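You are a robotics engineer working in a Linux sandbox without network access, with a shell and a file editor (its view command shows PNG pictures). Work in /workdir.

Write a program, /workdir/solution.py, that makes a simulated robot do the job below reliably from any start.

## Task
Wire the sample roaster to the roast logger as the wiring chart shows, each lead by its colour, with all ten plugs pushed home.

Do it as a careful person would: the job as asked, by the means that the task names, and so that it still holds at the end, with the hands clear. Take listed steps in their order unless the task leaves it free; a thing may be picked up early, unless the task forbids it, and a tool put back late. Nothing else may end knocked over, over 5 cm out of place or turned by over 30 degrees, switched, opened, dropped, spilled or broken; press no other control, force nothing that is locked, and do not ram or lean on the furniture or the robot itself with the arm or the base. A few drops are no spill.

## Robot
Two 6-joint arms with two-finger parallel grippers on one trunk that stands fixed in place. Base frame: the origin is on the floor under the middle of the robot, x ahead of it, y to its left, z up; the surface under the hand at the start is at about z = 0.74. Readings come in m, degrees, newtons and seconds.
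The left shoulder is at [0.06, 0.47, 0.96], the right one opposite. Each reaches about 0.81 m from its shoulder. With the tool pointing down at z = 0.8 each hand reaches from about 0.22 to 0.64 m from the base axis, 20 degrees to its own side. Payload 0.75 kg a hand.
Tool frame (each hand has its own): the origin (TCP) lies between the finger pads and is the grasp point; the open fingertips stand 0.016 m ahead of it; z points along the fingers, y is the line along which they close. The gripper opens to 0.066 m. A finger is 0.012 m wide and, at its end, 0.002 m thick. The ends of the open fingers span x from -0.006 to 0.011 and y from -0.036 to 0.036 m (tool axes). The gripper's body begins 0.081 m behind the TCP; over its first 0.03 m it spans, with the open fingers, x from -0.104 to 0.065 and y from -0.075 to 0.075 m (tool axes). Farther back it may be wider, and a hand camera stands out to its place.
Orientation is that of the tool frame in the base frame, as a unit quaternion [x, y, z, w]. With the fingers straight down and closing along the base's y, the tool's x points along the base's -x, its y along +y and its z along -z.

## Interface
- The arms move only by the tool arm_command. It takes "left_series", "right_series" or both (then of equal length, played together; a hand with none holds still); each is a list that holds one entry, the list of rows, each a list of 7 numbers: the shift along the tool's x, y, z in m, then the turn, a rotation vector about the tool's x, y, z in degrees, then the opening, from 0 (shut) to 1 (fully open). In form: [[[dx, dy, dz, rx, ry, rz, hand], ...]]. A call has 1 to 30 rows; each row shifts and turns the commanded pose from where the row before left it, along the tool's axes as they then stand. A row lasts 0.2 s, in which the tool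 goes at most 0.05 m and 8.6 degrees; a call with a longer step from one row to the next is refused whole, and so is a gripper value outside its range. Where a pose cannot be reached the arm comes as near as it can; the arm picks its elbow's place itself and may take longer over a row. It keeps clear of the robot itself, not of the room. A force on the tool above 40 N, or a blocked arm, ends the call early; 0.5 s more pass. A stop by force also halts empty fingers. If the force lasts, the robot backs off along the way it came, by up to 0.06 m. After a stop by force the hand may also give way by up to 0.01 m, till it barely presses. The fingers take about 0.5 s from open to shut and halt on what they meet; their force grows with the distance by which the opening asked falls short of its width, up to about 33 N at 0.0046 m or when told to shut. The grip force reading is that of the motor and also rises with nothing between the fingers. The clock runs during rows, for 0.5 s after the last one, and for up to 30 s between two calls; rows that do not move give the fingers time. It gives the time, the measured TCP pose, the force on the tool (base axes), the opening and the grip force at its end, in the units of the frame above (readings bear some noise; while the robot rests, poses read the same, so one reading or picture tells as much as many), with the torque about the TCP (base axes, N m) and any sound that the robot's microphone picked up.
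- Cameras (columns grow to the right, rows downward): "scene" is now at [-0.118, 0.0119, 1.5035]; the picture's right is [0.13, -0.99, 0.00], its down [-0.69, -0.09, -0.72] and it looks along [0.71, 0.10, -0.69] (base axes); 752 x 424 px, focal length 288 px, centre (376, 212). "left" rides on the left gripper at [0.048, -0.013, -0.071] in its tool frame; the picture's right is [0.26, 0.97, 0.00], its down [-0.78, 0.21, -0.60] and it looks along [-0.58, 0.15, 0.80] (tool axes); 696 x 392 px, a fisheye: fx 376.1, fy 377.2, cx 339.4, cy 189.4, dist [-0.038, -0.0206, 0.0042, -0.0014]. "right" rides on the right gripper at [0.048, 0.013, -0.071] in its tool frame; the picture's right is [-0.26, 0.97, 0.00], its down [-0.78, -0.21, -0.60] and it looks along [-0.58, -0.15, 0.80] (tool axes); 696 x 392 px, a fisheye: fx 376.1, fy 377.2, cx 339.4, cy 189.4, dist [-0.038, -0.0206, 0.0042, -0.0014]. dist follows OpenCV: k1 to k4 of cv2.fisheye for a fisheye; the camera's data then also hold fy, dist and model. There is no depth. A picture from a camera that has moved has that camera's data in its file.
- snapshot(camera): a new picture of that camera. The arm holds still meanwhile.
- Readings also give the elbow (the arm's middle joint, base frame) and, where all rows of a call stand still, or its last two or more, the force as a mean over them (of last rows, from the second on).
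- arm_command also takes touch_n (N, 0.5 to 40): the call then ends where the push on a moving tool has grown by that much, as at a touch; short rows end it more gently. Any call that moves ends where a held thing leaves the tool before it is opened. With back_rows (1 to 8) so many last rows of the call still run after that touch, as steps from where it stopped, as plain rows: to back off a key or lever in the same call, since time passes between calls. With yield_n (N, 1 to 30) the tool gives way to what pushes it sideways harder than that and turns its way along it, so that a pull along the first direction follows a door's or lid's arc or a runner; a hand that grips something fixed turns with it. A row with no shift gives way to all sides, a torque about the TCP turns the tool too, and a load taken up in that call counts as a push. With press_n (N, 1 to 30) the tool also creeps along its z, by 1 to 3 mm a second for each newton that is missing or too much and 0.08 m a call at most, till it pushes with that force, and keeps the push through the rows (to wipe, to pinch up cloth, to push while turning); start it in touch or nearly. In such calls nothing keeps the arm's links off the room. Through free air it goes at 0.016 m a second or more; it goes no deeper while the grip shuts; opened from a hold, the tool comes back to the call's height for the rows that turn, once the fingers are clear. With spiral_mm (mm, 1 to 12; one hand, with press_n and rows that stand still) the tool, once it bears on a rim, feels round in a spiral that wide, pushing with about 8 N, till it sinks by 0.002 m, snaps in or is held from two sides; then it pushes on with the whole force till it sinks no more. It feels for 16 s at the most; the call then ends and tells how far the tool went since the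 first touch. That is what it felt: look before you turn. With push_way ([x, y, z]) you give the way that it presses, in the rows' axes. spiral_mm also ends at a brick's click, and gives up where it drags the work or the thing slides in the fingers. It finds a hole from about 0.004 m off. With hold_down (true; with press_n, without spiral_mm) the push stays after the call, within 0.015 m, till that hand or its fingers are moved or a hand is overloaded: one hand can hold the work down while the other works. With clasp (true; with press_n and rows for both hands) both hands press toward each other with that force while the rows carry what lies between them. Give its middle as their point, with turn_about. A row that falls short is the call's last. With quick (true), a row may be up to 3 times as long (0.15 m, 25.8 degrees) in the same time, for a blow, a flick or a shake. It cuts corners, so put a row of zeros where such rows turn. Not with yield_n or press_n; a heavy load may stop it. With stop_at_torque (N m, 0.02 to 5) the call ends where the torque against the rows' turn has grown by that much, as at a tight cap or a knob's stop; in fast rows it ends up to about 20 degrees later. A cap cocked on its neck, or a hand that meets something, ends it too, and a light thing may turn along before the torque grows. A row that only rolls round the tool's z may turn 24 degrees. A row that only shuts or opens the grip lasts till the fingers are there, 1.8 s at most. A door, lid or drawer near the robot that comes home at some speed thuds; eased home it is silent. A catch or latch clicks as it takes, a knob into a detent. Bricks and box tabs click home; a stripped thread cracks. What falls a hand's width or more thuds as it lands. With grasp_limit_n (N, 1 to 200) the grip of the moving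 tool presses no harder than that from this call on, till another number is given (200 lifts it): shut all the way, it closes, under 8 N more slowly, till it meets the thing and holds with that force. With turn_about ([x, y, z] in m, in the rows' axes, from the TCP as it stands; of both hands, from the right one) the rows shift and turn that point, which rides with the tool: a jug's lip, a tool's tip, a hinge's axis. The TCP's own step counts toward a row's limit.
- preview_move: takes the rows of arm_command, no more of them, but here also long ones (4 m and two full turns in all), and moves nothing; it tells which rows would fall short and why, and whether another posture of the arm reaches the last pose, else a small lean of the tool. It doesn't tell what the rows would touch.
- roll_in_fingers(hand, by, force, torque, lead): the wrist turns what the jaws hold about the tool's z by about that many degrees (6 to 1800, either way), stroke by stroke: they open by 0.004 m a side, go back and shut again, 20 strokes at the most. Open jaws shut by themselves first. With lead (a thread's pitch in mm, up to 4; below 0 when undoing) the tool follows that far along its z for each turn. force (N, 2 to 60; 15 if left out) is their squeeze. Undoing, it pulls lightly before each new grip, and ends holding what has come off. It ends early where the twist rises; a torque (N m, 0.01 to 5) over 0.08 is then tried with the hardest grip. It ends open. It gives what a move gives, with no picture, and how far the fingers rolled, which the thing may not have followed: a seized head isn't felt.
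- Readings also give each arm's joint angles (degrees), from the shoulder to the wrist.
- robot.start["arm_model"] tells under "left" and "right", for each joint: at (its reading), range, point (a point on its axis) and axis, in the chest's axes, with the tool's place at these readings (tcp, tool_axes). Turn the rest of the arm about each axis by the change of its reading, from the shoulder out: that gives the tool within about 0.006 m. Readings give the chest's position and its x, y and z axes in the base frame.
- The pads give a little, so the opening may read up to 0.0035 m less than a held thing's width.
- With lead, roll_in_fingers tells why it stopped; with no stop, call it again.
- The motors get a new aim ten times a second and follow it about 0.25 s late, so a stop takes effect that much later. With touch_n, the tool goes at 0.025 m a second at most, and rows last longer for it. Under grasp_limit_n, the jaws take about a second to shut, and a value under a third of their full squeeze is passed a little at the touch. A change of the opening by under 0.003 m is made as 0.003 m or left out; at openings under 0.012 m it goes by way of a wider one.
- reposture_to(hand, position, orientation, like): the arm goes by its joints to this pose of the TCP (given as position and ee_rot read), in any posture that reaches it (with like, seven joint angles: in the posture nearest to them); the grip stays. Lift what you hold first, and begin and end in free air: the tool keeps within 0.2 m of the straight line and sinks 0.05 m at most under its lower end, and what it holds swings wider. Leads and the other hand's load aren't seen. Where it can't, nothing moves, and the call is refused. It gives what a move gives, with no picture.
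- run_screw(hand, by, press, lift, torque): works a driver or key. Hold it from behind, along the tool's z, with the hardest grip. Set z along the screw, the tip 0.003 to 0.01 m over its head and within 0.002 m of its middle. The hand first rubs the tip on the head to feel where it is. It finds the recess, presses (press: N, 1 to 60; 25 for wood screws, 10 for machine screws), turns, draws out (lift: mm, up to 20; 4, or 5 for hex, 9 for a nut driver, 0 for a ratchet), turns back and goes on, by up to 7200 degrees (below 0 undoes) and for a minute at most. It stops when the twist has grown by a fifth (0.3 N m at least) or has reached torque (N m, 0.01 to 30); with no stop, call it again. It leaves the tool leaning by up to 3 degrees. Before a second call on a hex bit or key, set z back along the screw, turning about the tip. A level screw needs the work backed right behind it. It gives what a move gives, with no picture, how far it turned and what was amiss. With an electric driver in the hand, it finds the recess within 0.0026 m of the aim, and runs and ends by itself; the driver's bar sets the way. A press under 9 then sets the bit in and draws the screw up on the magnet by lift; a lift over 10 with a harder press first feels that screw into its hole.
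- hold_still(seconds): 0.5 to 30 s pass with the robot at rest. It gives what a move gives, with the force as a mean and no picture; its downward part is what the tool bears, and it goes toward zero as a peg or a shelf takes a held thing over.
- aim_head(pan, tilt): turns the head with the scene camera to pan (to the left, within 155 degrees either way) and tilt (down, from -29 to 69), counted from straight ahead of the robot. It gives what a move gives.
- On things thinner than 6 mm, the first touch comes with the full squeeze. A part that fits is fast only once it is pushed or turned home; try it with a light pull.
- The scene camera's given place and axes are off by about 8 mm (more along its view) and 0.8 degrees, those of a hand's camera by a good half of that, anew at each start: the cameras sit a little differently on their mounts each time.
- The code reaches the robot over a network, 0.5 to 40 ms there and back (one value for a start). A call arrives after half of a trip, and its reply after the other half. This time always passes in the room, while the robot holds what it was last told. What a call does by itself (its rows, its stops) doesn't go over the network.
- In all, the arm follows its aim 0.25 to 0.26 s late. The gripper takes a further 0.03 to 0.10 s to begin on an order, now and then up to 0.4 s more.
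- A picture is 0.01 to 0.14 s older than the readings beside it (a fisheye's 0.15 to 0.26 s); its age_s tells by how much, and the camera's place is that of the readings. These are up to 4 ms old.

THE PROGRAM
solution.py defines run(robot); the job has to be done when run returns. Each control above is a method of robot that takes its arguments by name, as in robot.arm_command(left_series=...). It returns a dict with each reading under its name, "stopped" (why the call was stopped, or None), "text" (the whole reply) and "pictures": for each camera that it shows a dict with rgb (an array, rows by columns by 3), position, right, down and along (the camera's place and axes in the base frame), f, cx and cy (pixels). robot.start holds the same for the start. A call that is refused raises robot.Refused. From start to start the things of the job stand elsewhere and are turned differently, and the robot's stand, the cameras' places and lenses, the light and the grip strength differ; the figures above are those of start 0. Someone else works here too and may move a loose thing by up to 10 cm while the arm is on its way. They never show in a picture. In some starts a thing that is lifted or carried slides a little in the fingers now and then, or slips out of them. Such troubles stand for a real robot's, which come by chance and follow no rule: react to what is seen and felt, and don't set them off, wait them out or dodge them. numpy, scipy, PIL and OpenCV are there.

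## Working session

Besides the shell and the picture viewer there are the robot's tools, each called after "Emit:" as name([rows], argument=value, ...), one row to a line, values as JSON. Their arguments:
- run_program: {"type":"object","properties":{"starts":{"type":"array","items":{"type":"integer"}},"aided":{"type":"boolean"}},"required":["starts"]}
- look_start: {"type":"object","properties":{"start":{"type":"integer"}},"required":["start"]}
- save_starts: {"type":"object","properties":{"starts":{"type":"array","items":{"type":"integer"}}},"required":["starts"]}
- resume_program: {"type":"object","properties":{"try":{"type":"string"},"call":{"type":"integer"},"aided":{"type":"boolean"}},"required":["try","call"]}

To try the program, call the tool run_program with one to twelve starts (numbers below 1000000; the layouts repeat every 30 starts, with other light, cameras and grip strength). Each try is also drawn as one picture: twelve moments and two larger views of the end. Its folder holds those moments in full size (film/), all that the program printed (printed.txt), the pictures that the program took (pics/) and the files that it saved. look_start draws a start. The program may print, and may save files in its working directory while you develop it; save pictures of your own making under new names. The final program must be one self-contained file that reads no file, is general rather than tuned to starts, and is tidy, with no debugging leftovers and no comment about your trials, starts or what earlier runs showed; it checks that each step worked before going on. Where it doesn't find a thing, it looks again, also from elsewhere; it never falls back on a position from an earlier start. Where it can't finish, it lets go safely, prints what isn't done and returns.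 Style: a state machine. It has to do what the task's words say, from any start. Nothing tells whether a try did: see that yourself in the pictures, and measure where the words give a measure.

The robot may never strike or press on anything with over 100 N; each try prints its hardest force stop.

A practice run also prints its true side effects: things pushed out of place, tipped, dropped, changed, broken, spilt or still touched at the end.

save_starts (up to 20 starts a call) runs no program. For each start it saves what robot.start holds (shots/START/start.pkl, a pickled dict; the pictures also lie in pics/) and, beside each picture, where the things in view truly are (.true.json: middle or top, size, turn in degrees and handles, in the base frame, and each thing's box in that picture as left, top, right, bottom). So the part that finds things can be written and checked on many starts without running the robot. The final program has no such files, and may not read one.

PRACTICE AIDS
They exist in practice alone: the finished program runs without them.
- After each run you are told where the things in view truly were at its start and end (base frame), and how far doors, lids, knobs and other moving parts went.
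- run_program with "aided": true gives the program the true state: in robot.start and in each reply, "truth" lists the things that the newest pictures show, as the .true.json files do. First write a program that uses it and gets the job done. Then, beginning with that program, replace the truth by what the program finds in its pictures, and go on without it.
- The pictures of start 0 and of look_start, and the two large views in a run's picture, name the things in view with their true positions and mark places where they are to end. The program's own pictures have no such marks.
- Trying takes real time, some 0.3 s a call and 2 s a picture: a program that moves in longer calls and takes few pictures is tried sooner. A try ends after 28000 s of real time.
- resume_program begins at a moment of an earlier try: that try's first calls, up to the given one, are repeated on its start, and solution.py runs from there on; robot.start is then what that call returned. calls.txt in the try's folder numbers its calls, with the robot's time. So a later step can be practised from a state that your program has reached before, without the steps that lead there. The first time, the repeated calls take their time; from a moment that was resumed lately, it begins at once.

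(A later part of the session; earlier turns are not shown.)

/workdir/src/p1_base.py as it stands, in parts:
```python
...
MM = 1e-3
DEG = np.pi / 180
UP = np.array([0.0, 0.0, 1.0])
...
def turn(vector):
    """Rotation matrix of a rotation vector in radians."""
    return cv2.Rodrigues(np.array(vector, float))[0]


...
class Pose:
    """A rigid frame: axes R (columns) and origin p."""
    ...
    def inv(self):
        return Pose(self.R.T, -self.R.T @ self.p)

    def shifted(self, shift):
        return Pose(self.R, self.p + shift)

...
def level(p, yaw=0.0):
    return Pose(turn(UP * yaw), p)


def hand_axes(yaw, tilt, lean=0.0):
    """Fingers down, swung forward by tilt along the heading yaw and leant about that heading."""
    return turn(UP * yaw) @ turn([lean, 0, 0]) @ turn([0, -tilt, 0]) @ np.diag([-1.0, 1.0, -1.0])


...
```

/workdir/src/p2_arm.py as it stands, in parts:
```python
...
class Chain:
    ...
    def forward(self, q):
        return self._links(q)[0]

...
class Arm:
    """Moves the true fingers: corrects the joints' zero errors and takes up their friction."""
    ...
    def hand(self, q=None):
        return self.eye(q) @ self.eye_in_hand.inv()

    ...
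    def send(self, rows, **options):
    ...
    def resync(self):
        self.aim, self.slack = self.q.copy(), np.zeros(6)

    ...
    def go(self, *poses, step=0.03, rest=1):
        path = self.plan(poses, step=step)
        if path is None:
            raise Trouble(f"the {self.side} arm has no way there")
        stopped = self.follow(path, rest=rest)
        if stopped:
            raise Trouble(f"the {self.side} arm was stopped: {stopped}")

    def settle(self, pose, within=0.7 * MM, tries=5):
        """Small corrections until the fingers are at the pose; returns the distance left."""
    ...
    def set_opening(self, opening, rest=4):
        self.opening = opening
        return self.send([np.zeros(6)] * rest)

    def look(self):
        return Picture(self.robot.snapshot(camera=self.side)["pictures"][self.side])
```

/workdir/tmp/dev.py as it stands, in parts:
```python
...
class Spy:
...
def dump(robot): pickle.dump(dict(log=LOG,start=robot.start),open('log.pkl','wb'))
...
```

```bash
cd /workdir; ls; ls src tmp runs; cat src/p1_base.py
```

```text
pics
runs
shots
solution.py
src
start0
tmp
runs:
002_start1
004_start0
005_start0
006_start0
007_start0
008_start0
009_start0

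src:
p1_base.py
p2_arm.py

tmp:
__pycache__
a.png
an1.pkl
an1.py
an2.pkl
an2.py
an3.py
an4.py
b.png
dev.py
e1.py
e2.py
e3.py
geo.py
head.py
left0.png
left1.png
left2.png
m0.png
m1.png
mont.py
pan.py
right0.png
right1.png
right2.png
"""Wire the sample roaster to the roast logger as the wiring chart shows."""

import itertools
from dataclasses import dataclass, field

import cv2
import numpy as np
from scipy import ndimage
from scipy.optimize import least_squares
from scipy.spatial.transform import Rotation

MM = 1e-3
DEG = np.pi / 180
UP = np.array([0.0, 0.0, 1.0])
TABLE_Z = 0.74


# ---------------------------------------------------------------- geometry

def turn(vector):
    """Rotation matrix of a rotation vector in radians."""
    return cv2.Rodrigues(np.array(vector, float))[0]


def turn_vector(matrix):
    return Rotation.from_matrix(matrix).as_rotvec()


def unit(v):
    return v / np.maximum(np.linalg.norm(v, axis=-1, keepdims=True), 1e-12)


def orthonormal(matrix):
    u, _, vt = np.linalg.svd(matrix)
    return u @ vt


def wrap(angle):
    return (angle + np.pi) % (2 * np.pi) - np.pi


class Pose:
    """A rigid frame: axes R (columns) and origin p."""

    def __init__(self, R=None, p=(0, 0, 0)):
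        self.R = np.eye(3) if R is None else R
        self.p = np.array(p, float)

    def __matmul__(self, other):
        return Pose(self.R @ other.R, self(other.p))

    def __call__(self, points):
        return np.asarray(points) @ self.R.T + self.p

    def inv(self):
        return Pose(self.R.T, -self.R.T @ self.p)

    def shifted(self, shift):
        return Pose(self.R, self.p + shift)

    def toward(self, other, part):
        return Pose(turn(part * turn_vector(other.R @ self.R.T)) @ self.R, self.p + part * (other.p - self.p))

    def gap(self, other):
        """Distance and angle to another pose."""
        return np.linalg.norm(other.p - self.p), np.linalg.norm(turn_vector(other.R @ self.R.T))

    @property
    def yaw(self):
        return np.arctan2(self.R[1, 0], self.R[0, 0])


def level(p, yaw=0.0):
    return Pose(turn(UP * yaw), p)


def hand_axes(yaw, tilt, lean=0.0):
    """Fingers down, swung forward by tilt along the heading yaw and leant about that heading."""
    return turn(UP * yaw) @ turn([lean, 0, 0]) @ turn([0, -tilt, 0]) @ np.diag([-1.0, 1.0, -1.0])


def sample(image, pixels, outside=0.0):
    pixels = pixels.astype(np.float32)
    return cv2.remap(image, pixels[..., 0], pixels[..., 1], cv2.INTER_LINEAR,
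                     borderMode=cv2.BORDER_CONSTANT, borderValue=(outside,) * 4)


class Picture:
    """A camera picture with its lens model and the camera's stated pose."""

    def __init__(self, data):
        self.rgb = np.asarray(data["rgb"], np.float32)
        self.pose = Pose(orthonormal(np.array([data["right"], data["down"], data["along"]], float).T),
                         data["position"])
        self.focal = np.array([data["f"], data.get("fy", data["f"])])
        self.centre = np.array([data["cx"], data["cy"]])
        self.dist = data.get("dist")

    def _stretch(self, angle):
        k, a = self.dist, angle * angle
        return 1 + a * (k[0] + a * (k[1] + a * (k[2] + a * k[3])))

    def pixels(self, points):
        """Pixels of points given in the camera's frame."""
        if self.dist is None:
            return points[..., :2] / points[..., 2:] * self.focal + self.centre
        radius = np.maximum(np.linalg.norm(points[..., :2], axis=-1, keepdims=True), 1e-12)
        angle = np.arctan2(radius, points[..., 2:])
        return points[..., :2] / radius * angle * self._stretch(np.minimum(angle, 1.3)) * self.focal + self.centre

    def project(self, eye, points):
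        return self.pixels((np.asarray(points) - eye.p) @ eye.R)

    def rays(self, pixels):
        flat = (np.asarray(pixels, float) - self.centre) / self.focal
        if self.dist is None:
            return unit(np.concatenate([flat, np.ones_like(flat[..., :1])], -1))
        angle = radius = np.linalg.norm(flat, axis=-1, keepdims=True)
        for _ in range(8):
            angle = radius / self._stretch(np.minimum(angle, 1.3))
        return np.concatenate([unit(flat) * np.sin(angle), np.cos(angle)], -1)

    def on_level(self, eye, pixels, height):
        rays = self.rays(pixels) @ eye.R.T
        return eye.p + rays * (height - eye.p[2]) / rays[..., 2:]

    def holds(self, pixels, margin=2):
        size = np.array(self.rgb.shape[1::-1])
        return np.all((pixels > margin) & (pixels < size - 1 - margin), axis=-1)
```

```bash
cd /workdir; cat src/p2_arm.py; cat tmp/dev.py; cat tmp/e1.py
```

```text
# ---------------------------------------------------------------- arms

JOINTS = [0, 1, 3, 4, 5, 6]
DEAD_BAND = np.array([0.15, 0.85, 0.45, 0.25, 0.28, 0.22]) * DEG
FULL_OPENING = 0.066


class Trouble(Exception):
    """A step did not come off."""


class Chain:
    """Kinematics of one arm, as its motors read it."""

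    def __init__(self, model, chest):
        self.at = np.radians(model["at"])[JOINTS]
        self.limits = np.radians(model["range"])[JOINTS]
        self.points = chest(np.array(model["point"])[JOINTS])
        self.axes = unit(np.array(model["axis"])[JOINTS]) @ chest.R.T
        self.tcp = chest @ Pose(orthonormal(np.array(model["tool_axes"]).T), model["tcp"])

    def _links(self, q):
        R, p, axes, points = np.eye(3), np.zeros(3), [], []
        for axis, point, angle in zip(self.axes, self.points, q - self.at):
            axes.append(R @ axis)
            points.append(R @ point + p)
            R = R @ turn(axis * angle)
            p = points[-1] - R @ point
        return Pose(R, p) @ self.tcp, np.array(axes), np.array(points)

    def forward(self, q):
        return self._links(q)[0]

    def jacobian(self, q):
        pose, axes, points = self._links(q)
        return pose, np.vstack([np.cross(axes, pose.p - points).T, axes.T])

    def inverse(self, goal, q):
        """Joint angles near q for a pose, or None."""
        for _ in range(30):
            pose, J = self.jacobian(q)
            error = np.r_[goal.p - pose.p, turn_vector(goal.R @ pose.R.T)]
            if np.abs(error).max() < 2e-5:
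                return q
            step = np.linalg.solve(J.T @ J + 1e-6 * np.eye(6), J.T @ error)
            q = q + step * min(1, 0.4 / np.abs(step).max())
        return None


class Arm:
    """Moves the true fingers: corrects the joints' zero errors and takes up their friction."""

    def __init__(self, robot, side):
        self.robot, self.side = robot, side
        self.sign = 1 if side == "left" else -1
        start = robot.start
        self.chain = Chain(start["arm_model"][side], Pose(np.array(start["chest axes"]).T, start["chest position"]))
        self.opening = FULL_OPENING
        self.read(start)
        self.aim = self.q.copy()
        self.slack = np.zeros(6)
        self.zero = np.zeros(6)
        self.stated_mount = self.chain.forward(self.q).inv() @ Picture(start["pictures"][side]).pose
        self.mount = self.stated_mount
        self.eye_in_hand = self.stated_mount

    def read(self, reply):
        self.reply = reply
        rough = np.radians(reply[self.side + "_joint angles"])[JOINTS]
        pose = Pose(Rotation.from_quat(reply[self.side + "_ee_rot"]).as_matrix(), reply[self.side + "_position"])
        fine = self.chain.inverse(pose, rough)
        self.q = fine if fine is not None and np.abs(fine - rough).max() < DEG else rough
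        self.width = reply[self.side + "_grip_width"]
        self.force = np.array(reply[self.side + "_wrist_force"])

    def eye(self, q=None):
        return self.chain.forward((self.q if q is None else q) + self.zero) @ self.mount

    def hand(self, q=None):
        return self.eye(q) @ self.eye_in_hand.inv()

    def solve(self, hand, near=None, margin=2.5 * DEG):
        """Motor angles that put the fingers at a pose, or None."""
        near = self.q if near is None else near
        q = self.chain.inverse(hand @ self.eye_in_hand @ self.mount.inv(), near + self.zero)
        if q is None:
            return None
        q = q - self.zero
        inside = np.all((q > self.chain.limits[:, 0] + margin) & (q < self.chain.limits[:, 1] - margin))
        return q if inside else None

    def plan(self, poses, start=None, step=0.03, swing=7 * DEG):
        """Joint path along straight lines through the poses, or None."""
        q = self.q if start is None else start
        here, path = self.hand(q), []
        for goal in poses:
            distance, angle = here.gap(goal)
            count = int(max(1, np.ceil(distance / step), np.ceil(angle / swing)))
            for k in range(1, count + 1):
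                nxt = self.solve(here.toward(goal, k / count), q, margin=2 * DEG)
                if nxt is None or np.abs(nxt - q).max() > 35 * DEG:
                    return None
                q = nxt
                path.append(q)
            here = goal
        return path

    def _rows(self, aims):
        rows, here = [], self.chain.forward(self.aim)
        for aim in aims:
            goal = self.chain.forward(aim)
            distance, angle = here.gap(goal)
            count = int(max(1, np.ceil(distance / 0.048), np.ceil(angle / (8.4 * DEG))))
            for nxt in [here.toward(goal, k / count) for k in range(1, count + 1)]:
                step = here.inv() @ nxt
                rows.append([*step.p, *turn_vector(step.R) / DEG])
                here = nxt
        return rows

    def send(self, rows, **options):
        grip = self.opening / FULL_OPENING
        rows = [[float(v) for v in row] + [grip] for row in rows]
        for k in range(0, len(rows), 30):
            self.read(self.robot.arm_command(**{self.side + "_series": [rows[k:k + 30]]}, **options))
            if self.reply["stopped"]:
                break
        return self.reply["stopped"]

    def command(self, aims, rest=1, **options):
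        """Give the motors these aims in turn; returns why the call was stopped, if it was."""
        before, lead = self.q, self.aim - self.slack
        stopped = self.send(self._rows(aims) + [np.zeros(6)] * rest, **options)
        self.aim = aims[-1]
        self.slack = np.clip(self.aim - lead - (self.q - before), -DEAD_BAND, DEAD_BAND)
        if stopped or "short by" in self.reply["text"]:
            self.resync()
        return stopped

    def resync(self):
        self.aim, self.slack = self.q.copy(), np.zeros(6)

    def follow(self, path, **options):
        """Run along a joint path, leading each joint by its friction."""
        bias, slack, last, aims = self.aim - self.slack - self.q, self.slack, self.q, []
        for q in path:
            moves = np.abs(q - last) > 0.07 * DEG
            slack = np.where(moves, np.sign(q - last) * DEAD_BAND, slack)
            last = np.where(moves, q, last)
            aims.append(last + slack + bias)
        return self.command(aims, **options)

    def go(self, *poses, step=0.03, rest=1):
        path = self.plan(poses, step=step)
        if path is None:
            raise Trouble(f"the {self.side} arm has no way there")
        stopped = self.follow(path, rest=rest)
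        if stopped:
            raise Trouble(f"the {self.side} arm was stopped: {stopped}")

    def settle(self, pose, within=0.7 * MM, tries=5):
        """Small corrections until the fingers are at the pose; returns the distance left."""
        for _ in range(tries):
            distance, angle = self.hand().gap(pose)
            if distance < within and angle < DEG:
                break
            self.go(pose, step=0.01, rest=0)
        return self.hand().gap(pose)[0]

    def set_opening(self, opening, rest=4):
        self.opening = opening
        return self.send([np.zeros(6)] * rest)

    def look(self):
        return Picture(self.robot.snapshot(camera=self.side)["pictures"][self.side])


import pickle
LOG=[]
class Spy:
    def __init__(s, robot):
        s.r=robot; s.start=robot.start; s.Refused=robot.Refused; s.last=robot.start; s.n=0; s.truth=robot.start.get('truth')
    def __getattr__(s, name):
        f=getattr(s.r,name)
        def g(**k):
            r=f(**k); s.n+=1
            if r.get('truth'): s.truth=r['truth']
            if 'time' in r: s.last=r
            if name=='snapshot':
                LOG.append(dict(n=s.n,cam=k['camera'],pic=r['pictures'][k['camera']],truth=r.get('truth'),read={a:b for a,b in s.last.items() if a not in('pictures','truth')}))
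            return r
        return g
def dump(robot): pickle.dump(dict(log=LOG,start=robot.start),open('log.pkl','wb'))
np.set_printoptions(suppress=True, linewidth=170, precision=2)
def cal0(a):
    if a.side=='right':
        a.zero=np.array([0.399,0.457,0.152,-3.493,0.819,2.091])*DEG; r=[-0.05,-0.608,0.39]; t=[6.245,-1.237,-1.288]; f=[53.3,10.2,-73.4]
    else:
        a.zero=np.array([0.491,-0.091,0.171,-2.667,1.825,-2.364])*DEG; r=[-0.29,0.175,0.416]; t=[-6.979,1.079,6.596]; f=[38.5,-14,-67]
    a.mount=Pose(turn(np.array(r)*DEG),np.array(t)*MM)@a.stated_mount
    a.eye_in_hand=Pose(a.mount.R,np.array(f)*MM)
def show(a,goal,tag=''):
    h=a.hand(); print(tag,'n',a.robot.n,'t',a.reply['time'],'err',(h.p-goal.p)*1000,turn_vector(h.R@goal.R.T)/DEG,'F',a.force,'w',a.width,'aim-q',(a.aim-a.q)/DEG,a.reply['stopped'])
def run(robot):
    robot=Spy(robot)
    L,R=Arm(robot,'left'),Arm(robot,'right'); cal0(L); cal0(R)
    L.go(Pose(hand_axes(0,0),[0.25,0.5,1.0]))
    a=R
    pl=level([0.326,-0.063,0.747],(-90-4)*DEG)
    grip=pl@Pose(hand_axes(0,30*DEG),[-0.008,0,0.0115])
    a.opening=0.04
    for h in (0.08,0.04,0.02,0.0):
        g=grip.shifted(UP*h)
        a.go(g,step=0.02 if h>0.05 else 0.006); show(a,g,h)
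        for k in range(3):
            if a.settle(g,tries=1)<0.0007: break
            show(a,g,'  ')
        show(a,g,'end'); a.look()
    a.set_opening(0,6); show(a,grip,'grip'); print(a.reply['text']); a.look()
    a.go(grip.shifted(UP*0.05),step=0.01); a.look(); print([t for t in robot.truth if 'yellow plug' in t['name']])
    sock=level([0.543-0.0063,-0.015-0.0079+0.05,0.7825],-0.29*DEG)
    g=sock@Pose(hand_axes(0,32*DEG),[-0.08,0,0.035])
    a.go(g); show(a,g); a.look(); print(a.q/DEG,[t for t in robot.truth if 'yellow plug' in t['name']], a.hand().p)
    robot.snapshot(camera='scene')
    dump(robot)
```

View /workdir/start0/pics/000_scene.png

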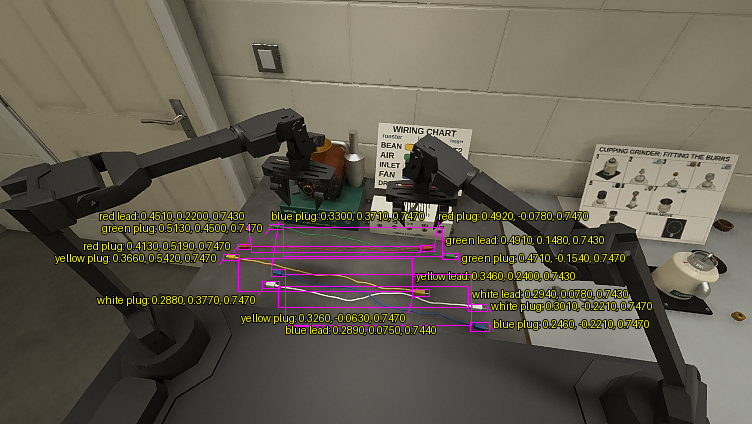

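```bash
cd /workdir; cat runs/007_start0/printed.txt | tail -30; cat runs/007_start0/calls.txt | tail -8; ls runs/007_start0/pics; cat tmp/mont.py; cat tmp/e2.py; cat tmp/e3.py
```

```text
   n 17 t 17.9 err [ 0.53 -1.68 -0.01] [-0.44  0.1  -0.08] F [ 3.1  6.3 -4. ] w 0.04 aim-q [ 0.02 -1.36  1.08 -0.07 -0.47  0.31] None
   n 18 t 18.6 err [-0.37 -0.43 -2.28] [-0.1   0.23 -0.19] F [11.5 20.4 -6.4] w 0.04 aim-q [ 0.28 -1.71  1.29  0.1  -0.68  0.19] None
end n 18 t 18.6 err [-0.37 -0.43 -2.28] [-0.1   0.23 -0.19] F [11.5 20.4 -6.4] w 0.04 aim-q [ 0.28 -1.71  1.29  0.1  -0.68  0.19] None
grip n 20 t 20.6 err [-0.34  1.52  2.5 ] [ 0.39 -0.12 -0.2 ] F [ 7.8 14.6 -2.9] w 0.0129 aim-q [ 0.17 -1.04  1.06  0.11 -0.55  0.02] None
time: 20.6
left_position: [0.2572, 0.4894, 1.0036]
left_ee_rot: [-0.031, 0.999, -0.027, 0.024]
left_wrist_force: [2.1, -0.4, -0.1]
left_mean force: [2.98, 0.05, 0.58]
left_wrist_torque: [0.04, 0.1, -0.01]
left_grip_width: 0.066
left_grip_force: 0.0
left_joint angles: [-9.1, -31.8, 0.0, 130.1, 3.5, 79.3, -6.2]
left_elbow: [-0.0461, 0.4531, 1.2458]
right_position: [0.3199, -0.0472, 0.7643]
right_ee_rot: [0.704, 0.67, -0.189, 0.138]
right_wrist_force: [7.8, 14.6, -2.9]
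right_mean force: [8.54, 15.34, -3.57]
right_wrist_torque: [-0.27, 0.05, 0.01]
right_grip_width: 0.0129
right_grip_force: 33.4
right_joint angles: [61.7, 64.5, 0.0, 43.6, -8.2, 97.6, 155.2]
right_elbow: [0.201, -0.2091, 1.035]
right joints allow a turn about the tool's z of: [20.0, -330.0]
chest position: [0.0, 0.0003, 0.96]
chest axes: [[1.0, 0.0, 0.0], [0.0, 1.0, 0.0], [0.0, 0.0, 1.0]]
head pan, tilt: [7.6, 43.9]
[{'name': 'yellow plug', 'centre': [0.366, 0.529, 0.747], 'size': [0.014, 0.014, 0.052], 'yaw': -5.0, 'tilt': 90, 'foot_top_z': [0.74, 0.754]}, {'name': 'yellow plug', 'centre': [0.325, -0.07, 0.792], 'size': [0.014, 0.014, 0.052], 'yaw': -2.0, 'tilt': 91, 'foot_top_z': [0.785, 0.8]}]
 n 24 t 25.9 err [-0.82 -2.11 -3.68] [-0.29  0.27 -0.15] F [12.1 21.1 -4.9] w 0.0129 aim-q [-0.08 -1.76  0.44  0.31 -0.39 -0.51] None
[ 59.11  57.93  47.07 -27.87  60.59  69.87] [{'name': 'yellow plug', 'centre': [0.366, 0.536, 0.747], 'size': [0.014, 0.014, 0.052], 'yaw': -4.0, 'tilt': 90, 'foot_top_z': [0.74, 0.754]}, {'name': 'yellow plug', 'centre': [0.477, 0.032, 0.804], 'size': [0.014, 0.014, 0.052], 'yaw': 91.0, 'tilt': 93, 'foot_top_z': [0.795, 0.812]}] [0.46 0.03 0.81]
19 18.6 s snapshot
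20 20.6 s arm_command
21 20.6 s snapshot
22 22.3 s arm_command
23 22.3 s snapshot
24 25.9 s arm_command
25 25.9 s snapshot
26 25.9 s snapshot
000_left.json
000_left.png
000_right.json
000_right.png
000_scene.json
000_scene.png
005_right.json
005_right.png
011_right.json
011_right.png
016_right.json
016_right.png
022_right.json
022_right.png
024_right.json
024_right.png
027_right.json
027_right.png
029_right.json
029_right.png
030_scene.json
030_scene.png
import cv2, numpy as np, sys
def mont(ims, cols):
    h=max(i.shape[0] for i in ims); w=max(i.shape[1] for i in ims)
    rows=(len(ims)+cols-1)//cols
    M=np.zeros((rows*h,cols*w,3),np.uint8)
    for k,i in enumerate(ims):
        M[(k//cols)*h:(k//cols)*h+i.shape[0],(k%cols)*w:(k%cols)*w+i.shape[1]]=i
    return M
if __name__=='__main__':
    for b in range(2):
        ims=[]
        for s in range(b*15,b*15+15):
            im=cv2.imread(f'shots/{s}/pics/000_scene.png')[90:370,160:620].copy()
            cv2.putText(im,str(s),(5,20),0,0.7,(0,0,255),2)
            ims.append(im)
        cv2.imwrite(f'tmp/m{b}.png',mont(ims,3))
def run(robot):
    robot=Spy(robot)
    L,R=Arm(robot,'left'),Arm(robot,'right')
    L.go(Pose(hand_axes(0,0),[0.25,0.5,1.0]))
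    a=R
    a.go(Pose(hand_axes(0,30*DEG),[0.48,0.0,0.83]))
    out=[]
    def step(d,reps=2):
        a.command([a.aim+d*DEG],rest=0); rec=[(a.aim/DEG,a.q/DEG,a.force)]
        for k in range(reps):
            a.send([np.zeros(6)]); rec.append((a.aim/DEG,a.q/DEG,a.force))
        out.append(rec)
    for j,seq in ((1,[2,.3,.3,.3,.1,.1,.1,.1,-1,-.5,-.3,-.3,-.3,-.3,-.3,-.3,-.1,-.1,-.1,-1,2.4,.3]),(2,[2,.3,.3,.1,.1,.1,-.5,-.3,-.3,-.3,-.3,-.3,-.1,-.1,-.1,-1,1.5,.3]),(0,[1,.1,.1,.1,-.1,-.1,-.1,-.1,-.1,-.1,-.1,-1,.4]),(4,[1,.2,.2,-.2,-.2,-.2,-.2,-.2,-.2,-1,.7])):
        print('joint',j)
        for s in seq:
            q0=a.q.copy(); step(np.eye(6)[j]*s)
            r=out[-1]; print(f'{s:5.1f}', np.array([x[1][j]-q0[j]/DEG for x in r]), 'lead',r[-1][0]-r[-1][1],'moved',r[-1][1]-q0/DEG)
def run(robot):
    robot=Spy(robot)
    L,R=Arm(robot,'left'),Arm(robot,'right')
    L.go(Pose(hand_axes(0,0),[0.25,0.5,1.0]))
    a=R
    a.go(Pose(hand_axes(0,30*DEG),[0.48,0.0,0.83]))
    def series(name,rows,n=14,alt=True):
        Q=[];P=[];F=[]
        for k in range(n):
            s=(-1)**k if alt else 1
            a.send([np.array(r)*s for r in rows]); Q.append(a.q/DEG); P.append(a.hand().p*1000); F.append(np.r_[a.force,a.reply['right_wrist_torque']])
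        print(name,'dq',np.diff(Q,axis=0).std(0),'dp',np.diff(P,axis=0).std(0),'F',np.std(F,0)); print('    Fy',np.array(F)[:,1],'\n    z',np.array(P)[:,2]-np.mean(P,0)[2])
    series('zero',[[0]*6])
    series('t1e-5',[[1e-5,0,0,0,0,0]])
    series('t1e-4',[[1e-4,0,0,0,0,0]])
    series('t3e-4',[[0,3e-4,0,0,0,0]])
    series('t1e-3',[[0,1e-3,0,0,0,0]])
    series('r1e-3',[[0,0,0,0,0,1e-3]])
    series('r0.05',[[0,0,0,0,0,0.05]])
    series('r0.5',[[0,0,0,0,0,0.5]])
    series('there and back',[[0,1e-3,0,0,0,0],[0,-1e-3,0,0,0,0]])
    series('there, back, zero',[[0,1e-3,0,0,0,0],[0,-1e-3,0,0,0,0],[0]*6,[0]*6])
    print(robot.preview_move(right_series=[[[0,0,0.001,0,0,0,1]]]))
```

```bash
cd /workdir; cat tmp/pan.py; cat tmp/geo.py; cat tmp/an3.py; cat tmp/an4.py
```

```text
import sys; sys.path.insert(0,'/workdir/tmp')
from geo import *
import itertools
# panel frame: x into the device, y left, z up; origin middle socket
RD=0.0095
def rectify(p,R,t,img,y0,y1,z0,z1,res):
    a,b=np.meshgrid(np.arange(y0,y1,-res),np.arange(z0,z1,-res))
    X=np.stack([a*0,a,b],-1)
    return sample(img,proj(p,R,t,X)),X
def discs(p,R,t,light):
    g=p['rgb'].astype(np.float32)@np.array([.5,.2,.3] if light else [.33,.34,.33],np.float32)
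    im,X=rectify(p,R,t,g,0.22,-0.22,0.08,-0.08,0.001)
    best=np.full(im.shape,-1,np.float32)
    for s in (0.78,0.88,1,1.13,1.28):
        r=RD*1000*s; n=int(r*1.45); yy,xx=np.mgrid[-n:n+1,-n:n+1]; d=np.hypot(xx,yy)
        T=np.clip(r-d+.5,0,1)
        if not light: T=-T
        M=((d<=n+.3)&(d>0.4*r)).astype(np.float32)
        k=(T-(T*M).sum()/M.sum())*M; k/=np.linalg.norm(k)
        f=lambda a,k: cv2.filter2D(a,-1,k.astype(np.float32))
        var=f(im*im,M)-f(im,M)**2/M.sum()
        best=np.maximum(best,f(im,k)/np.sqrt(np.maximum(var,0)+M.sum()*9))
    pk=(best==cv2.dilate(best,np.ones((21,21))))&(best>0.72)
    return X[pk],best[pk],g
def edge_search(p,R,t,g,X,N,rng,pol,n=41):
    s=np.linspace(-rng,rng,n)
    uv=proj(p,R,t,X[:,None]+s[None,:,None]*N[:,None])
    v=sample(g,uv,np.nan)
    d=(v[:,2:]-v[:,:-2])*pol
    d=cv2.GaussianBlur(d,(0,1),1.2,sigmaY=0.01) if True else d
    d=np.nan_to_num(d,nan=-1)
    i=np.clip(d.argmax(1),1,d.shape[1]-2); k=np.arange(len(X))
    a,b,c=d[k,i-1],d[k,i],d[k,i+1]
    off=np.clip(0.5*(a-c)/np.minimum(a-2*b+c,-1e-6),-1,1)
    pos=s[i+1]+off*(s[1]-s[0])
    return pos,b,v
def refine_disc(p,R,t,g,c,light):
    a=np.linspace(0,2*np.pi,48,endpoint=False); N=np.stack([a*0,np.cos(a),np.sin(a)],1)
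    pos,st,v=edge_search(p,R,t,g,c+RD*N,N,0.004,-1 if light else 1)
    P=c+(RD+pos)[:,None]*N
    A=np.stack([a*0+1,np.cos(a),np.sin(a),np.cos(2*a),np.sin(2*a)],1)
    w=(st>0.4*np.median(st))*1.0
    for _ in range(6):
        x=np.linalg.lstsq(A*w[:,None],pos*w,rcond=None)[0]; e=pos-A@x
        w=(st>0.4*np.median(st))/np.sqrt(1+(e/0.0003)**4)
    ok=w>0.5
    return rayc(p,proj(p,R,t,P[ok])),ok.mean()
def onface(R,t,rays):
    r=rays@R.T; return t+r*(-t[0]/r[:,:1])
import numpy as np, cv2, pickle, json
from scipy.spatial.transform import Rotation as Rot
from scipy.optimize import least_squares
np.set_printoptions(suppress=True, linewidth=170, precision=3)
def camRT(p):
    R=np.array([p['right'],p['down'],p['along']],float).T
    u,_,v=np.linalg.svd(R); return u@v, np.array(p['position'],float)
def projc(p,X):
    X=np.asarray(X,float)
    if 'dist' in p:
        r=np.hypot(X[...,0],X[...,1]); th=np.arctan2(r,X[...,2]); k=p['dist']; t2=th*th
        d=th*(1+t2*(k[0]+t2*(k[1]+t2*(k[2]+t2*k[3]))))/np.maximum(r,1e-12)
        return np.stack([p['f']*X[...,0]*d+p['cx'],p['fy']*X[...,1]*d+p['cy']],-1)
    return np.stack([p['f']*X[...,0]/X[...,2]+p['cx'],p['f']*X[...,1]/X[...,2]+p['cy']],-1)
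def proj(p,R,t,X): return projc(p,(np.asarray(X)-t)@R)
def rayc(p,uv):
    uv=np.asarray(uv,float)
    x=(uv[...,0]-p['cx'])/p['f']; y=(uv[...,1]-p['cy'])/p.get('fy',p['f'])
    if 'dist' in p:
        d=np.hypot(x,y); th=d.copy(); k=p['dist']
        for _ in range(12):
            t2=th*th; th=d/(1+t2*(k[0]+t2*(k[1]+t2*(k[2]+t2*k[3]))))
        s=np.sin(th)/np.maximum(d,1e-12)
        return np.stack([x*s,y*s,np.cos(th)],-1)
    v=np.stack([x,y,np.ones_like(x)],-1); return v/np.linalg.norm(v,axis=-1,keepdims=True)
def corners(th):
    a=np.radians(th['yaw']); ax=np.array([-np.sin(a),np.cos(a),0]); s=np.array([np.cos(a),np.sin(a),0])
    return np.array([np.array(th['centre'])+i*ax*th['size'][2]/2+j*s*.007+k*np.array([0,0,.007]) for i in(-1,1) for j in(-1,1) for k in(-1,1)])
def truecam(p,things,margin=0):
    R0,t0=camRT(p); h,w=p['rgb'].shape[:2]
    pl=[t for t in things if 'plug' in t['name'] and 'box' in t and t['box'][0]>-margin and t['box'][1]>-margin and t['box'][2]<w+margin and t['box'][3]<h+margin]
    if len(pl)<3: return None
    C=np.array([corners(t) for t in pl]); B=np.array([t['box'] for t in pl])
    def res(x):
        uv=proj(p,Rot.from_rotvec(x[:3]).as_matrix()@R0,t0+x[3:],C)
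        return (np.concatenate([uv.min(1),uv.max(1)],1)-B).ravel()
    s=least_squares(res,np.zeros(6),loss='soft_l1')
    return Rot.from_rotvec(s.x[:3]).as_matrix()@R0,t0+s.x[3:],s.x,np.sqrt(np.mean(s.fun**2)),len(pl)
class Kin:
    def __init__(s, m, chest):
        k=[0,1,3,4,5,6]
        s.q0=np.radians(np.array(m['at'])[k]); s.pt=np.array(m['point'])[k]+chest
        s.ax=np.array(m['axis'])[k]; s.ax/=np.linalg.norm(s.ax,axis=1,keepdims=True)
        s.p0=np.array(m['tcp'])+chest; u,_,v=np.linalg.svd(np.array(m['tool_axes']).T); s.R0=u@v
        s.lim=np.radians(np.array(m['range'])[k])
    def fk(s,q,jac=False):
        R=np.eye(3); t=np.zeros(3); A=[];P=[]
        for i in range(6):
            A.append(R@s.ax[i]); P.append(R@s.pt[i]+t)
            Ri=Rot.from_rotvec(s.ax[i]*(q[i]-s.q0[i])).as_matrix()
            t=t+R@(s.pt[i]-Ri@s.pt[i]); R=R@Ri
        p=R@s.p0+t; R=R@s.R0
        if jac:
            A=np.array(A);P=np.array(P)
            return p,R,np.vstack([np.cross(A,p-P).T,A.T])
        return p,R
    def ik(s,p1,R1,q):
        q=q.copy()
        for _ in range(40):
            p,R,J=s.fk(q,True)
            e=np.r_[p1-p,Rot.from_matrix(R1@R.T).as_rotvec()]
            if np.abs(e).max()<1e-6: break
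            dq=np.linalg.solve(J.T@J+1e-6*np.eye(6),J.T@e)
            q+=dq*min(1,0.3/np.abs(dq).max())
        return q
def qread(r,side): return np.radians(np.array(r[side+'_joint angles'])[[0,1,3,4,5,6]])
def tool_R(yaw, tilt):
    R0 = np.diag([-1., 1., -1.])
    return Rot.from_euler('z', yaw, degrees=True).as_matrix() @ Rot.from_euler('y', -tilt, degrees=True).as_matrix() @ R0
def sample(img,uv,border=0):
    uv=uv.astype(np.float32)
    return cv2.remap(img,uv[...,0],uv[...,1],cv2.INTER_LINEAR,borderMode=cv2.BORDER_CONSTANT,borderValue=border)
def mont(ims, cols):
    h=max(i.shape[0] for i in ims); w=max(i.shape[1] for i in ims)
    rows=(len(ims)+cols-1)//cols
    M=np.zeros((rows*h,cols*w,3),np.uint8)
    for k,i in enumerate(ims):
        M[(k//cols)*h:(k//cols)*h+i.shape[0],(k%cols)*w:(k%cols)*w+i.shape[1]]=i
    return M
from pan import *
D=pickle.load(open(sys.argv[1]+'/log.pkl','rb')); d=D['start']
F=pickle.load(open('an2.pkl','rb'))
for cam in ('right','left'):
    K=Kin(d['arm_model'][cam],np.array(d['chest position']))
    V=[v for v in F[cam][0] if v[0] not in (15,16)]
    obs=[]
    for v in V:
        l=D['log'][v[0]]; p=l['pic']; R,t=camRT(p); r=l['read']
        Rt=Rot.from_quat(r[cam+'_ee_rot']).as_matrix(); pt=np.array(r[cam+'_position'])
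        obs.append([R,t,Rt.T@R,Rt.T@(t-pt),qread(r,cam),v[3],v[4]])
    Rm=Rot.from_matrix([o[2] for o in obs]).mean().as_matrix(); tm=np.mean([o[3] for o in obs],0)
    print(cam,'mount',tm*1000,np.std([o[3] for o in obs],0)*1000,'\n',Rm.T)
    for o in obs:
        Rt=o[0]@Rm.T; o[4]=K.ik(o[1]-Rt@tm,Rt,o[4]); o.append(Rt); o.append(o[1]-Rt@tm)
    def model(x,o,mode):
        q=o[4]+x[:6]*np.radians(1)*('q' in mode)
        p,R,J=K.fk(o[4],True)
        if 'g' in mode:
            c=p-R[:,2]*0.1; tau=np.array([np.cross(J[3:,j],c-p)[2]+J[2,j] for j in range(6)])
            q=q-x[16:22]*tau*np.radians(1)*5
        p,R=K.fk(q)
        Rc=R@Rot.from_rotvec(x[6:9],degrees=True).as_matrix()
        return Rc@Rm, p+R@(x[9:12]*1e-3)+Rc@tm
    for mode in ('m','qm','qmg'):
        def res(x):
            E=[]
            Rp=Rot.from_euler('z',x[15],degrees=True).as_matrix(); O=np.array([0.543,0.299 if cam=='left' else -0.015,0.782])+x[12:15]*1e-3
            for o in obs:
                R,t=model(x,o,mode); Rv=Rp@o[5]; tv=O+Rp@o[6]
                e=Rot.from_matrix(Rv@R.T).as_rotvec(degrees=True)
                ee=(tv+Rv[:,2]*0.09)-(t+R[:,2]*0.09)
                E.append(np.r_[e/0.1,ee*1000/0.3])
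            return np.r_[np.concatenate(E),x/np.r_[[2]*6,[3 if mode=='m' else 1]*3,[5]*3,15,15,1,3,[1]*6]]
        s=least_squares(res,np.zeros(22),loss='soft_l1'); E=s.fun[:-22].reshape(-1,6)*[.1,.1,.1,.3,.3,.3]
        print(mode,'rms',np.sqrt((E**2).mean(0)),'\n  dq',s.x[:6],'mount',s.x[6:12],'panel',s.x[12:16],'g',s.x[16:])
        if mode=='qmg': print(np.round(E,2))
from pan import *
L=pickle.load(open('../runs/005_start0/log.pkl','rb'))['log']
F=[l for l in L if l['tag']=='fingers']
def mountR(cam):
    s=1 if cam=='right' else -1
    R=np.array([[-0.2565*s,0.9665,0],[-0.7765,-0.206*s,-0.5957],[-0.576,-0.153*s,0.803]]).T
    u,_,v=np.linalg.svd(R); return u@v
def px(u,v): return np.array([695-((u+.5)/2-.5+180),391-((v+.5)/2-.5+160)])
# (view, finger sign, corner, u, v); flipped-picture left = +y
O=[(0,1,0,97,236),(0,-1,0,562,124),(0,-1,1,535,72),(2,1,0,212,210),(2,1,1,202,157),(2,-1,0,456,152),(2,-1,1,431,100),(3,1,0,277,196),(3,-1,0,396,166),(3,-1,1,374,112),
(5,1,0,68,192),(5,1,1,95,142),(5,-1,0,586,320),(5,-1,1,592,250),(7,1,0,183,225),(7,1,1,209,162),(7,-1,0,452,296),(8,1,0,245,242),(8,1,1,266,180),(8,-1,0,388,281)]
def res(x):
    E=[]
    for v,s,c,u,w in O:
        l=F[v]; cam=l['cam']; t=x[:3] if cam=='right' else x[3:6]; wd=l['read'][cam+'_grip_width']*1000
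        X=np.array([x[6]*(1-2*c),s*(wd/2+x[7]),16])
        E.append(proj(l['pic'],mountR(cam),t,X)-px(u,w))
    return np.concatenate(E)
s=least_squares(res,np.array([48,13,-71,48,-13,-71,5,0.]),loss='soft_l1'); print(s.x,np.round(s.fun,1))
# line model
def lines(g,w,s,ty):
    a,d,k1,k2,k3,k4=g
    A=np.array([a,s*(w/2+d),16]);B=np.array([-a,s*(w/2+d),16])
    u=np.linspace(2,24,12)[:,None]
    out=[(A+u*[k3,s*k4,-1],np.array([k3,s*k4,-1]),1)]
    if s*ty<w/2-3:
        out.append((B+u*[-k2,0,-1],np.array([-k2,0,-1]),-1)); out.append((A+np.linspace(.2,.8,5)[:,None]*(B-A),B-A,-1))
    elif s*ty>w/2+1: out.append((A+u*[k1,0,-1],np.array([k1,0,-1]),-1))
    return out
def geom(l,x,rot=None):
    cam=l['cam']; t=x[:3] if cam=='right' else x[3:6]; wd=l['read'][cam+'_grip_width']*1000
    R=mountR(cam)@Rot.from_rotvec(x[12:15] if cam=='right' else x[15:18],degrees=True).as_matrix()
    U=[];N=[]
    for s in (1,-1):
        for P,T,sg in lines(x[6:12],wd,s,13 if cam=='right' else -17):
            uv=proj(l['pic'],R,t,P); d=proj(l['pic'],R,t,P+T*1e-3)-uv; d/=np.linalg.norm(d,axis=1,keepdims=True)
            U.append(uv); N.append(np.stack([-d[:,1],d[:,0]],1)*sg*s)
    return np.concatenate(U),np.concatenate(N)
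x=np.r_[s.x,0.25,0.25,0.25,0.3,np.zeros(6)]
use=[F[i] for i in (0,1,2,3,5,6,7,8)]
for rng in (16,12,8,5,3,3):
    T=[]
    for l in use:
        g=np.log(l['pic']['rgb'].astype(np.float32).max(2)+10); g=cv2.GaussianBlur(g,(0,0),0.7)
        U,N=geom(l,x); ss=np.arange(-rng,rng+.01,0.25)
        v=sample(g,U[:,None]+ss[None,:,None]*N[:,None]); d=np.abs(v[:,8:]-v[:,:-8]); i=d.argmax(1)
        T.append((U+ss[i+4][:,None]*N,N,d.max(1)>0.15))
    f=lambda x: np.r_[np.concatenate([((geom(l,x)[0]-t[0])*t[1]).sum(1)*t[2] for l,t in zip(use,T)]),x[12:]/0.4]
    r=least_squares(f,x,loss='cauchy',f_scale=rng/4); x=r.x; print(x,np.median(np.abs(r.fun)))
ims=[]
for l in use:
    im=cv2.resize((255*(l['pic']['rgb'][...,::-1]/255.)**0.55).astype(np.uint8),None,fx=2,fy=2)
    for u,n in zip(*geom(l,x)):
        cv2.line(im,tuple((u*2+1).astype(int).tolist()),tuple((u*2+1+n*6).astype(int).tolist()),(0,0,255),1)
    ims.append(im[::-1,::-1][280:680,340:1030])
cv2.imwrite('a.png',mont([ims[i] for i in (0,3,4,7)],2))
```

```bash
cd /workdir; cat > tmp/e4.py <<'EOF'
def cal0(a):
    if a.side=='right':
        a.zero=np.array([0.399,0.457,0.152,-3.493,0.819,2.091])*DEG; r=[-0.05,-0.608,0.39]; t=[6.245,-1.237,-1.288]; f=[53.3,10.2,-73.4]
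    else:
        a.zero=np.array([0.491,-0.091,0.171,-2.667,1.825,-2.364])*DEG; r=[-0.29,0.175,0.416]; t=[-6.979,1.079,6.596]; f=[38.5,-14,-67]
    a.mount=Pose(turn(np.array(r)*DEG),np.array(t)*MM)@a.stated_mount
    a.eye_in_hand=Pose(a.mount.R,np.array(f)*MM)
def plugs(robot,c,near):
    T=[t for t in robot.truth if t['name']==c+' plug']
    return min(T,key=lambda t:np.linalg.norm(np.array(t['centre'])-near)) if T else None
def show(a,tag=''):
    h=a.hand(); t=plugs(a.robot,'yellow',h.p)
    print(tag,'n',a.robot.n,'t',a.reply['time'],'hand',h.p*1000,'F',a.force,'w',a.width,'aim-q',(a.aim-a.q)/DEG,a.reply['stopped'],t and (t['centre'],t['yaw'],t['tilt']))
def extra(a):
    print('   TEXT',[l for l in a.reply['text'].split('\n') if not l.startswith(('left_','right_','chest','head','time','right joints'))])
def run(robot):
    robot=Spy(robot)
    L,R=Arm(robot,'left'),Arm(robot,'right'); cal0(L); cal0(R)
    L.go(Pose(hand_axes(0,0),[0.25,0.5,1.0]))
    a=R
    pl=level([0.326,-0.063,0.747],(-90-4)*DEG)
    grip=pl@Pose(hand_axes(0,30*DEG),[-0.008,0,0.0115])
    a.opening=0.026
    for h in (0.08,0.02,0.0):
        g=grip.shifted(UP*h)
        a.go(g,step=0.02 if h>0.05 else 0.006)
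        a.settle(g,tries=2)
    a.set_opening(0,6); a.look(); show(a,'grip')
    inh=a.hand().inv()@pl
    a.go(grip.shifted(UP*0.05),step=0.01)
    sock=level([0.543-0.0063,-0.015-0.0079+0.05,0.7825],-0.29*DEG)
    at=lambda d: sock@Pose(None,[-0.027-d,0,0])@inh.inv()
    a.go(at(0.04).shifted(UP*0.02)); a.look(); show(a,'far')
    a.go(at(0.02),step=0.005); a.settle(at(0.02),tries=3); a.look(); show(a,'20')
    a.go(at(0.004),step=0.003); a.look(); show(a,'4'); print('err',(a.hand().p-at(0.004).p)*1000)
    way=a.chain.forward(a.q).R.T@(a.chain.forward(a.q).R@a.hand().R.T@sock.R[:,0])
    print('way',way)
    a.send([np.zeros(6)]*5,press_n=20,spiral_mm=4,push_way=[float(v) for v in way]); extra(a); a.look(); show(a,'spiral')
    a.send([np.zeros(6)]*3); extra(a); show(a,'rest')
    a.set_opening(0.022,5); extra(a); a.look(); show(a,'open')
    a.resync()
    a.go(a.hand().shifted([-0.01,0,0.04]),step=0.005); a.look(); show(a,'up')
    robot.snapshot(camera='scene'); show(a,'scene')
    dump(robot)
EOF
cat src/p1_base.py src/p2_arm.py tmp/dev.py tmp/e4.py > solution.py
```

```text
(no output)
```

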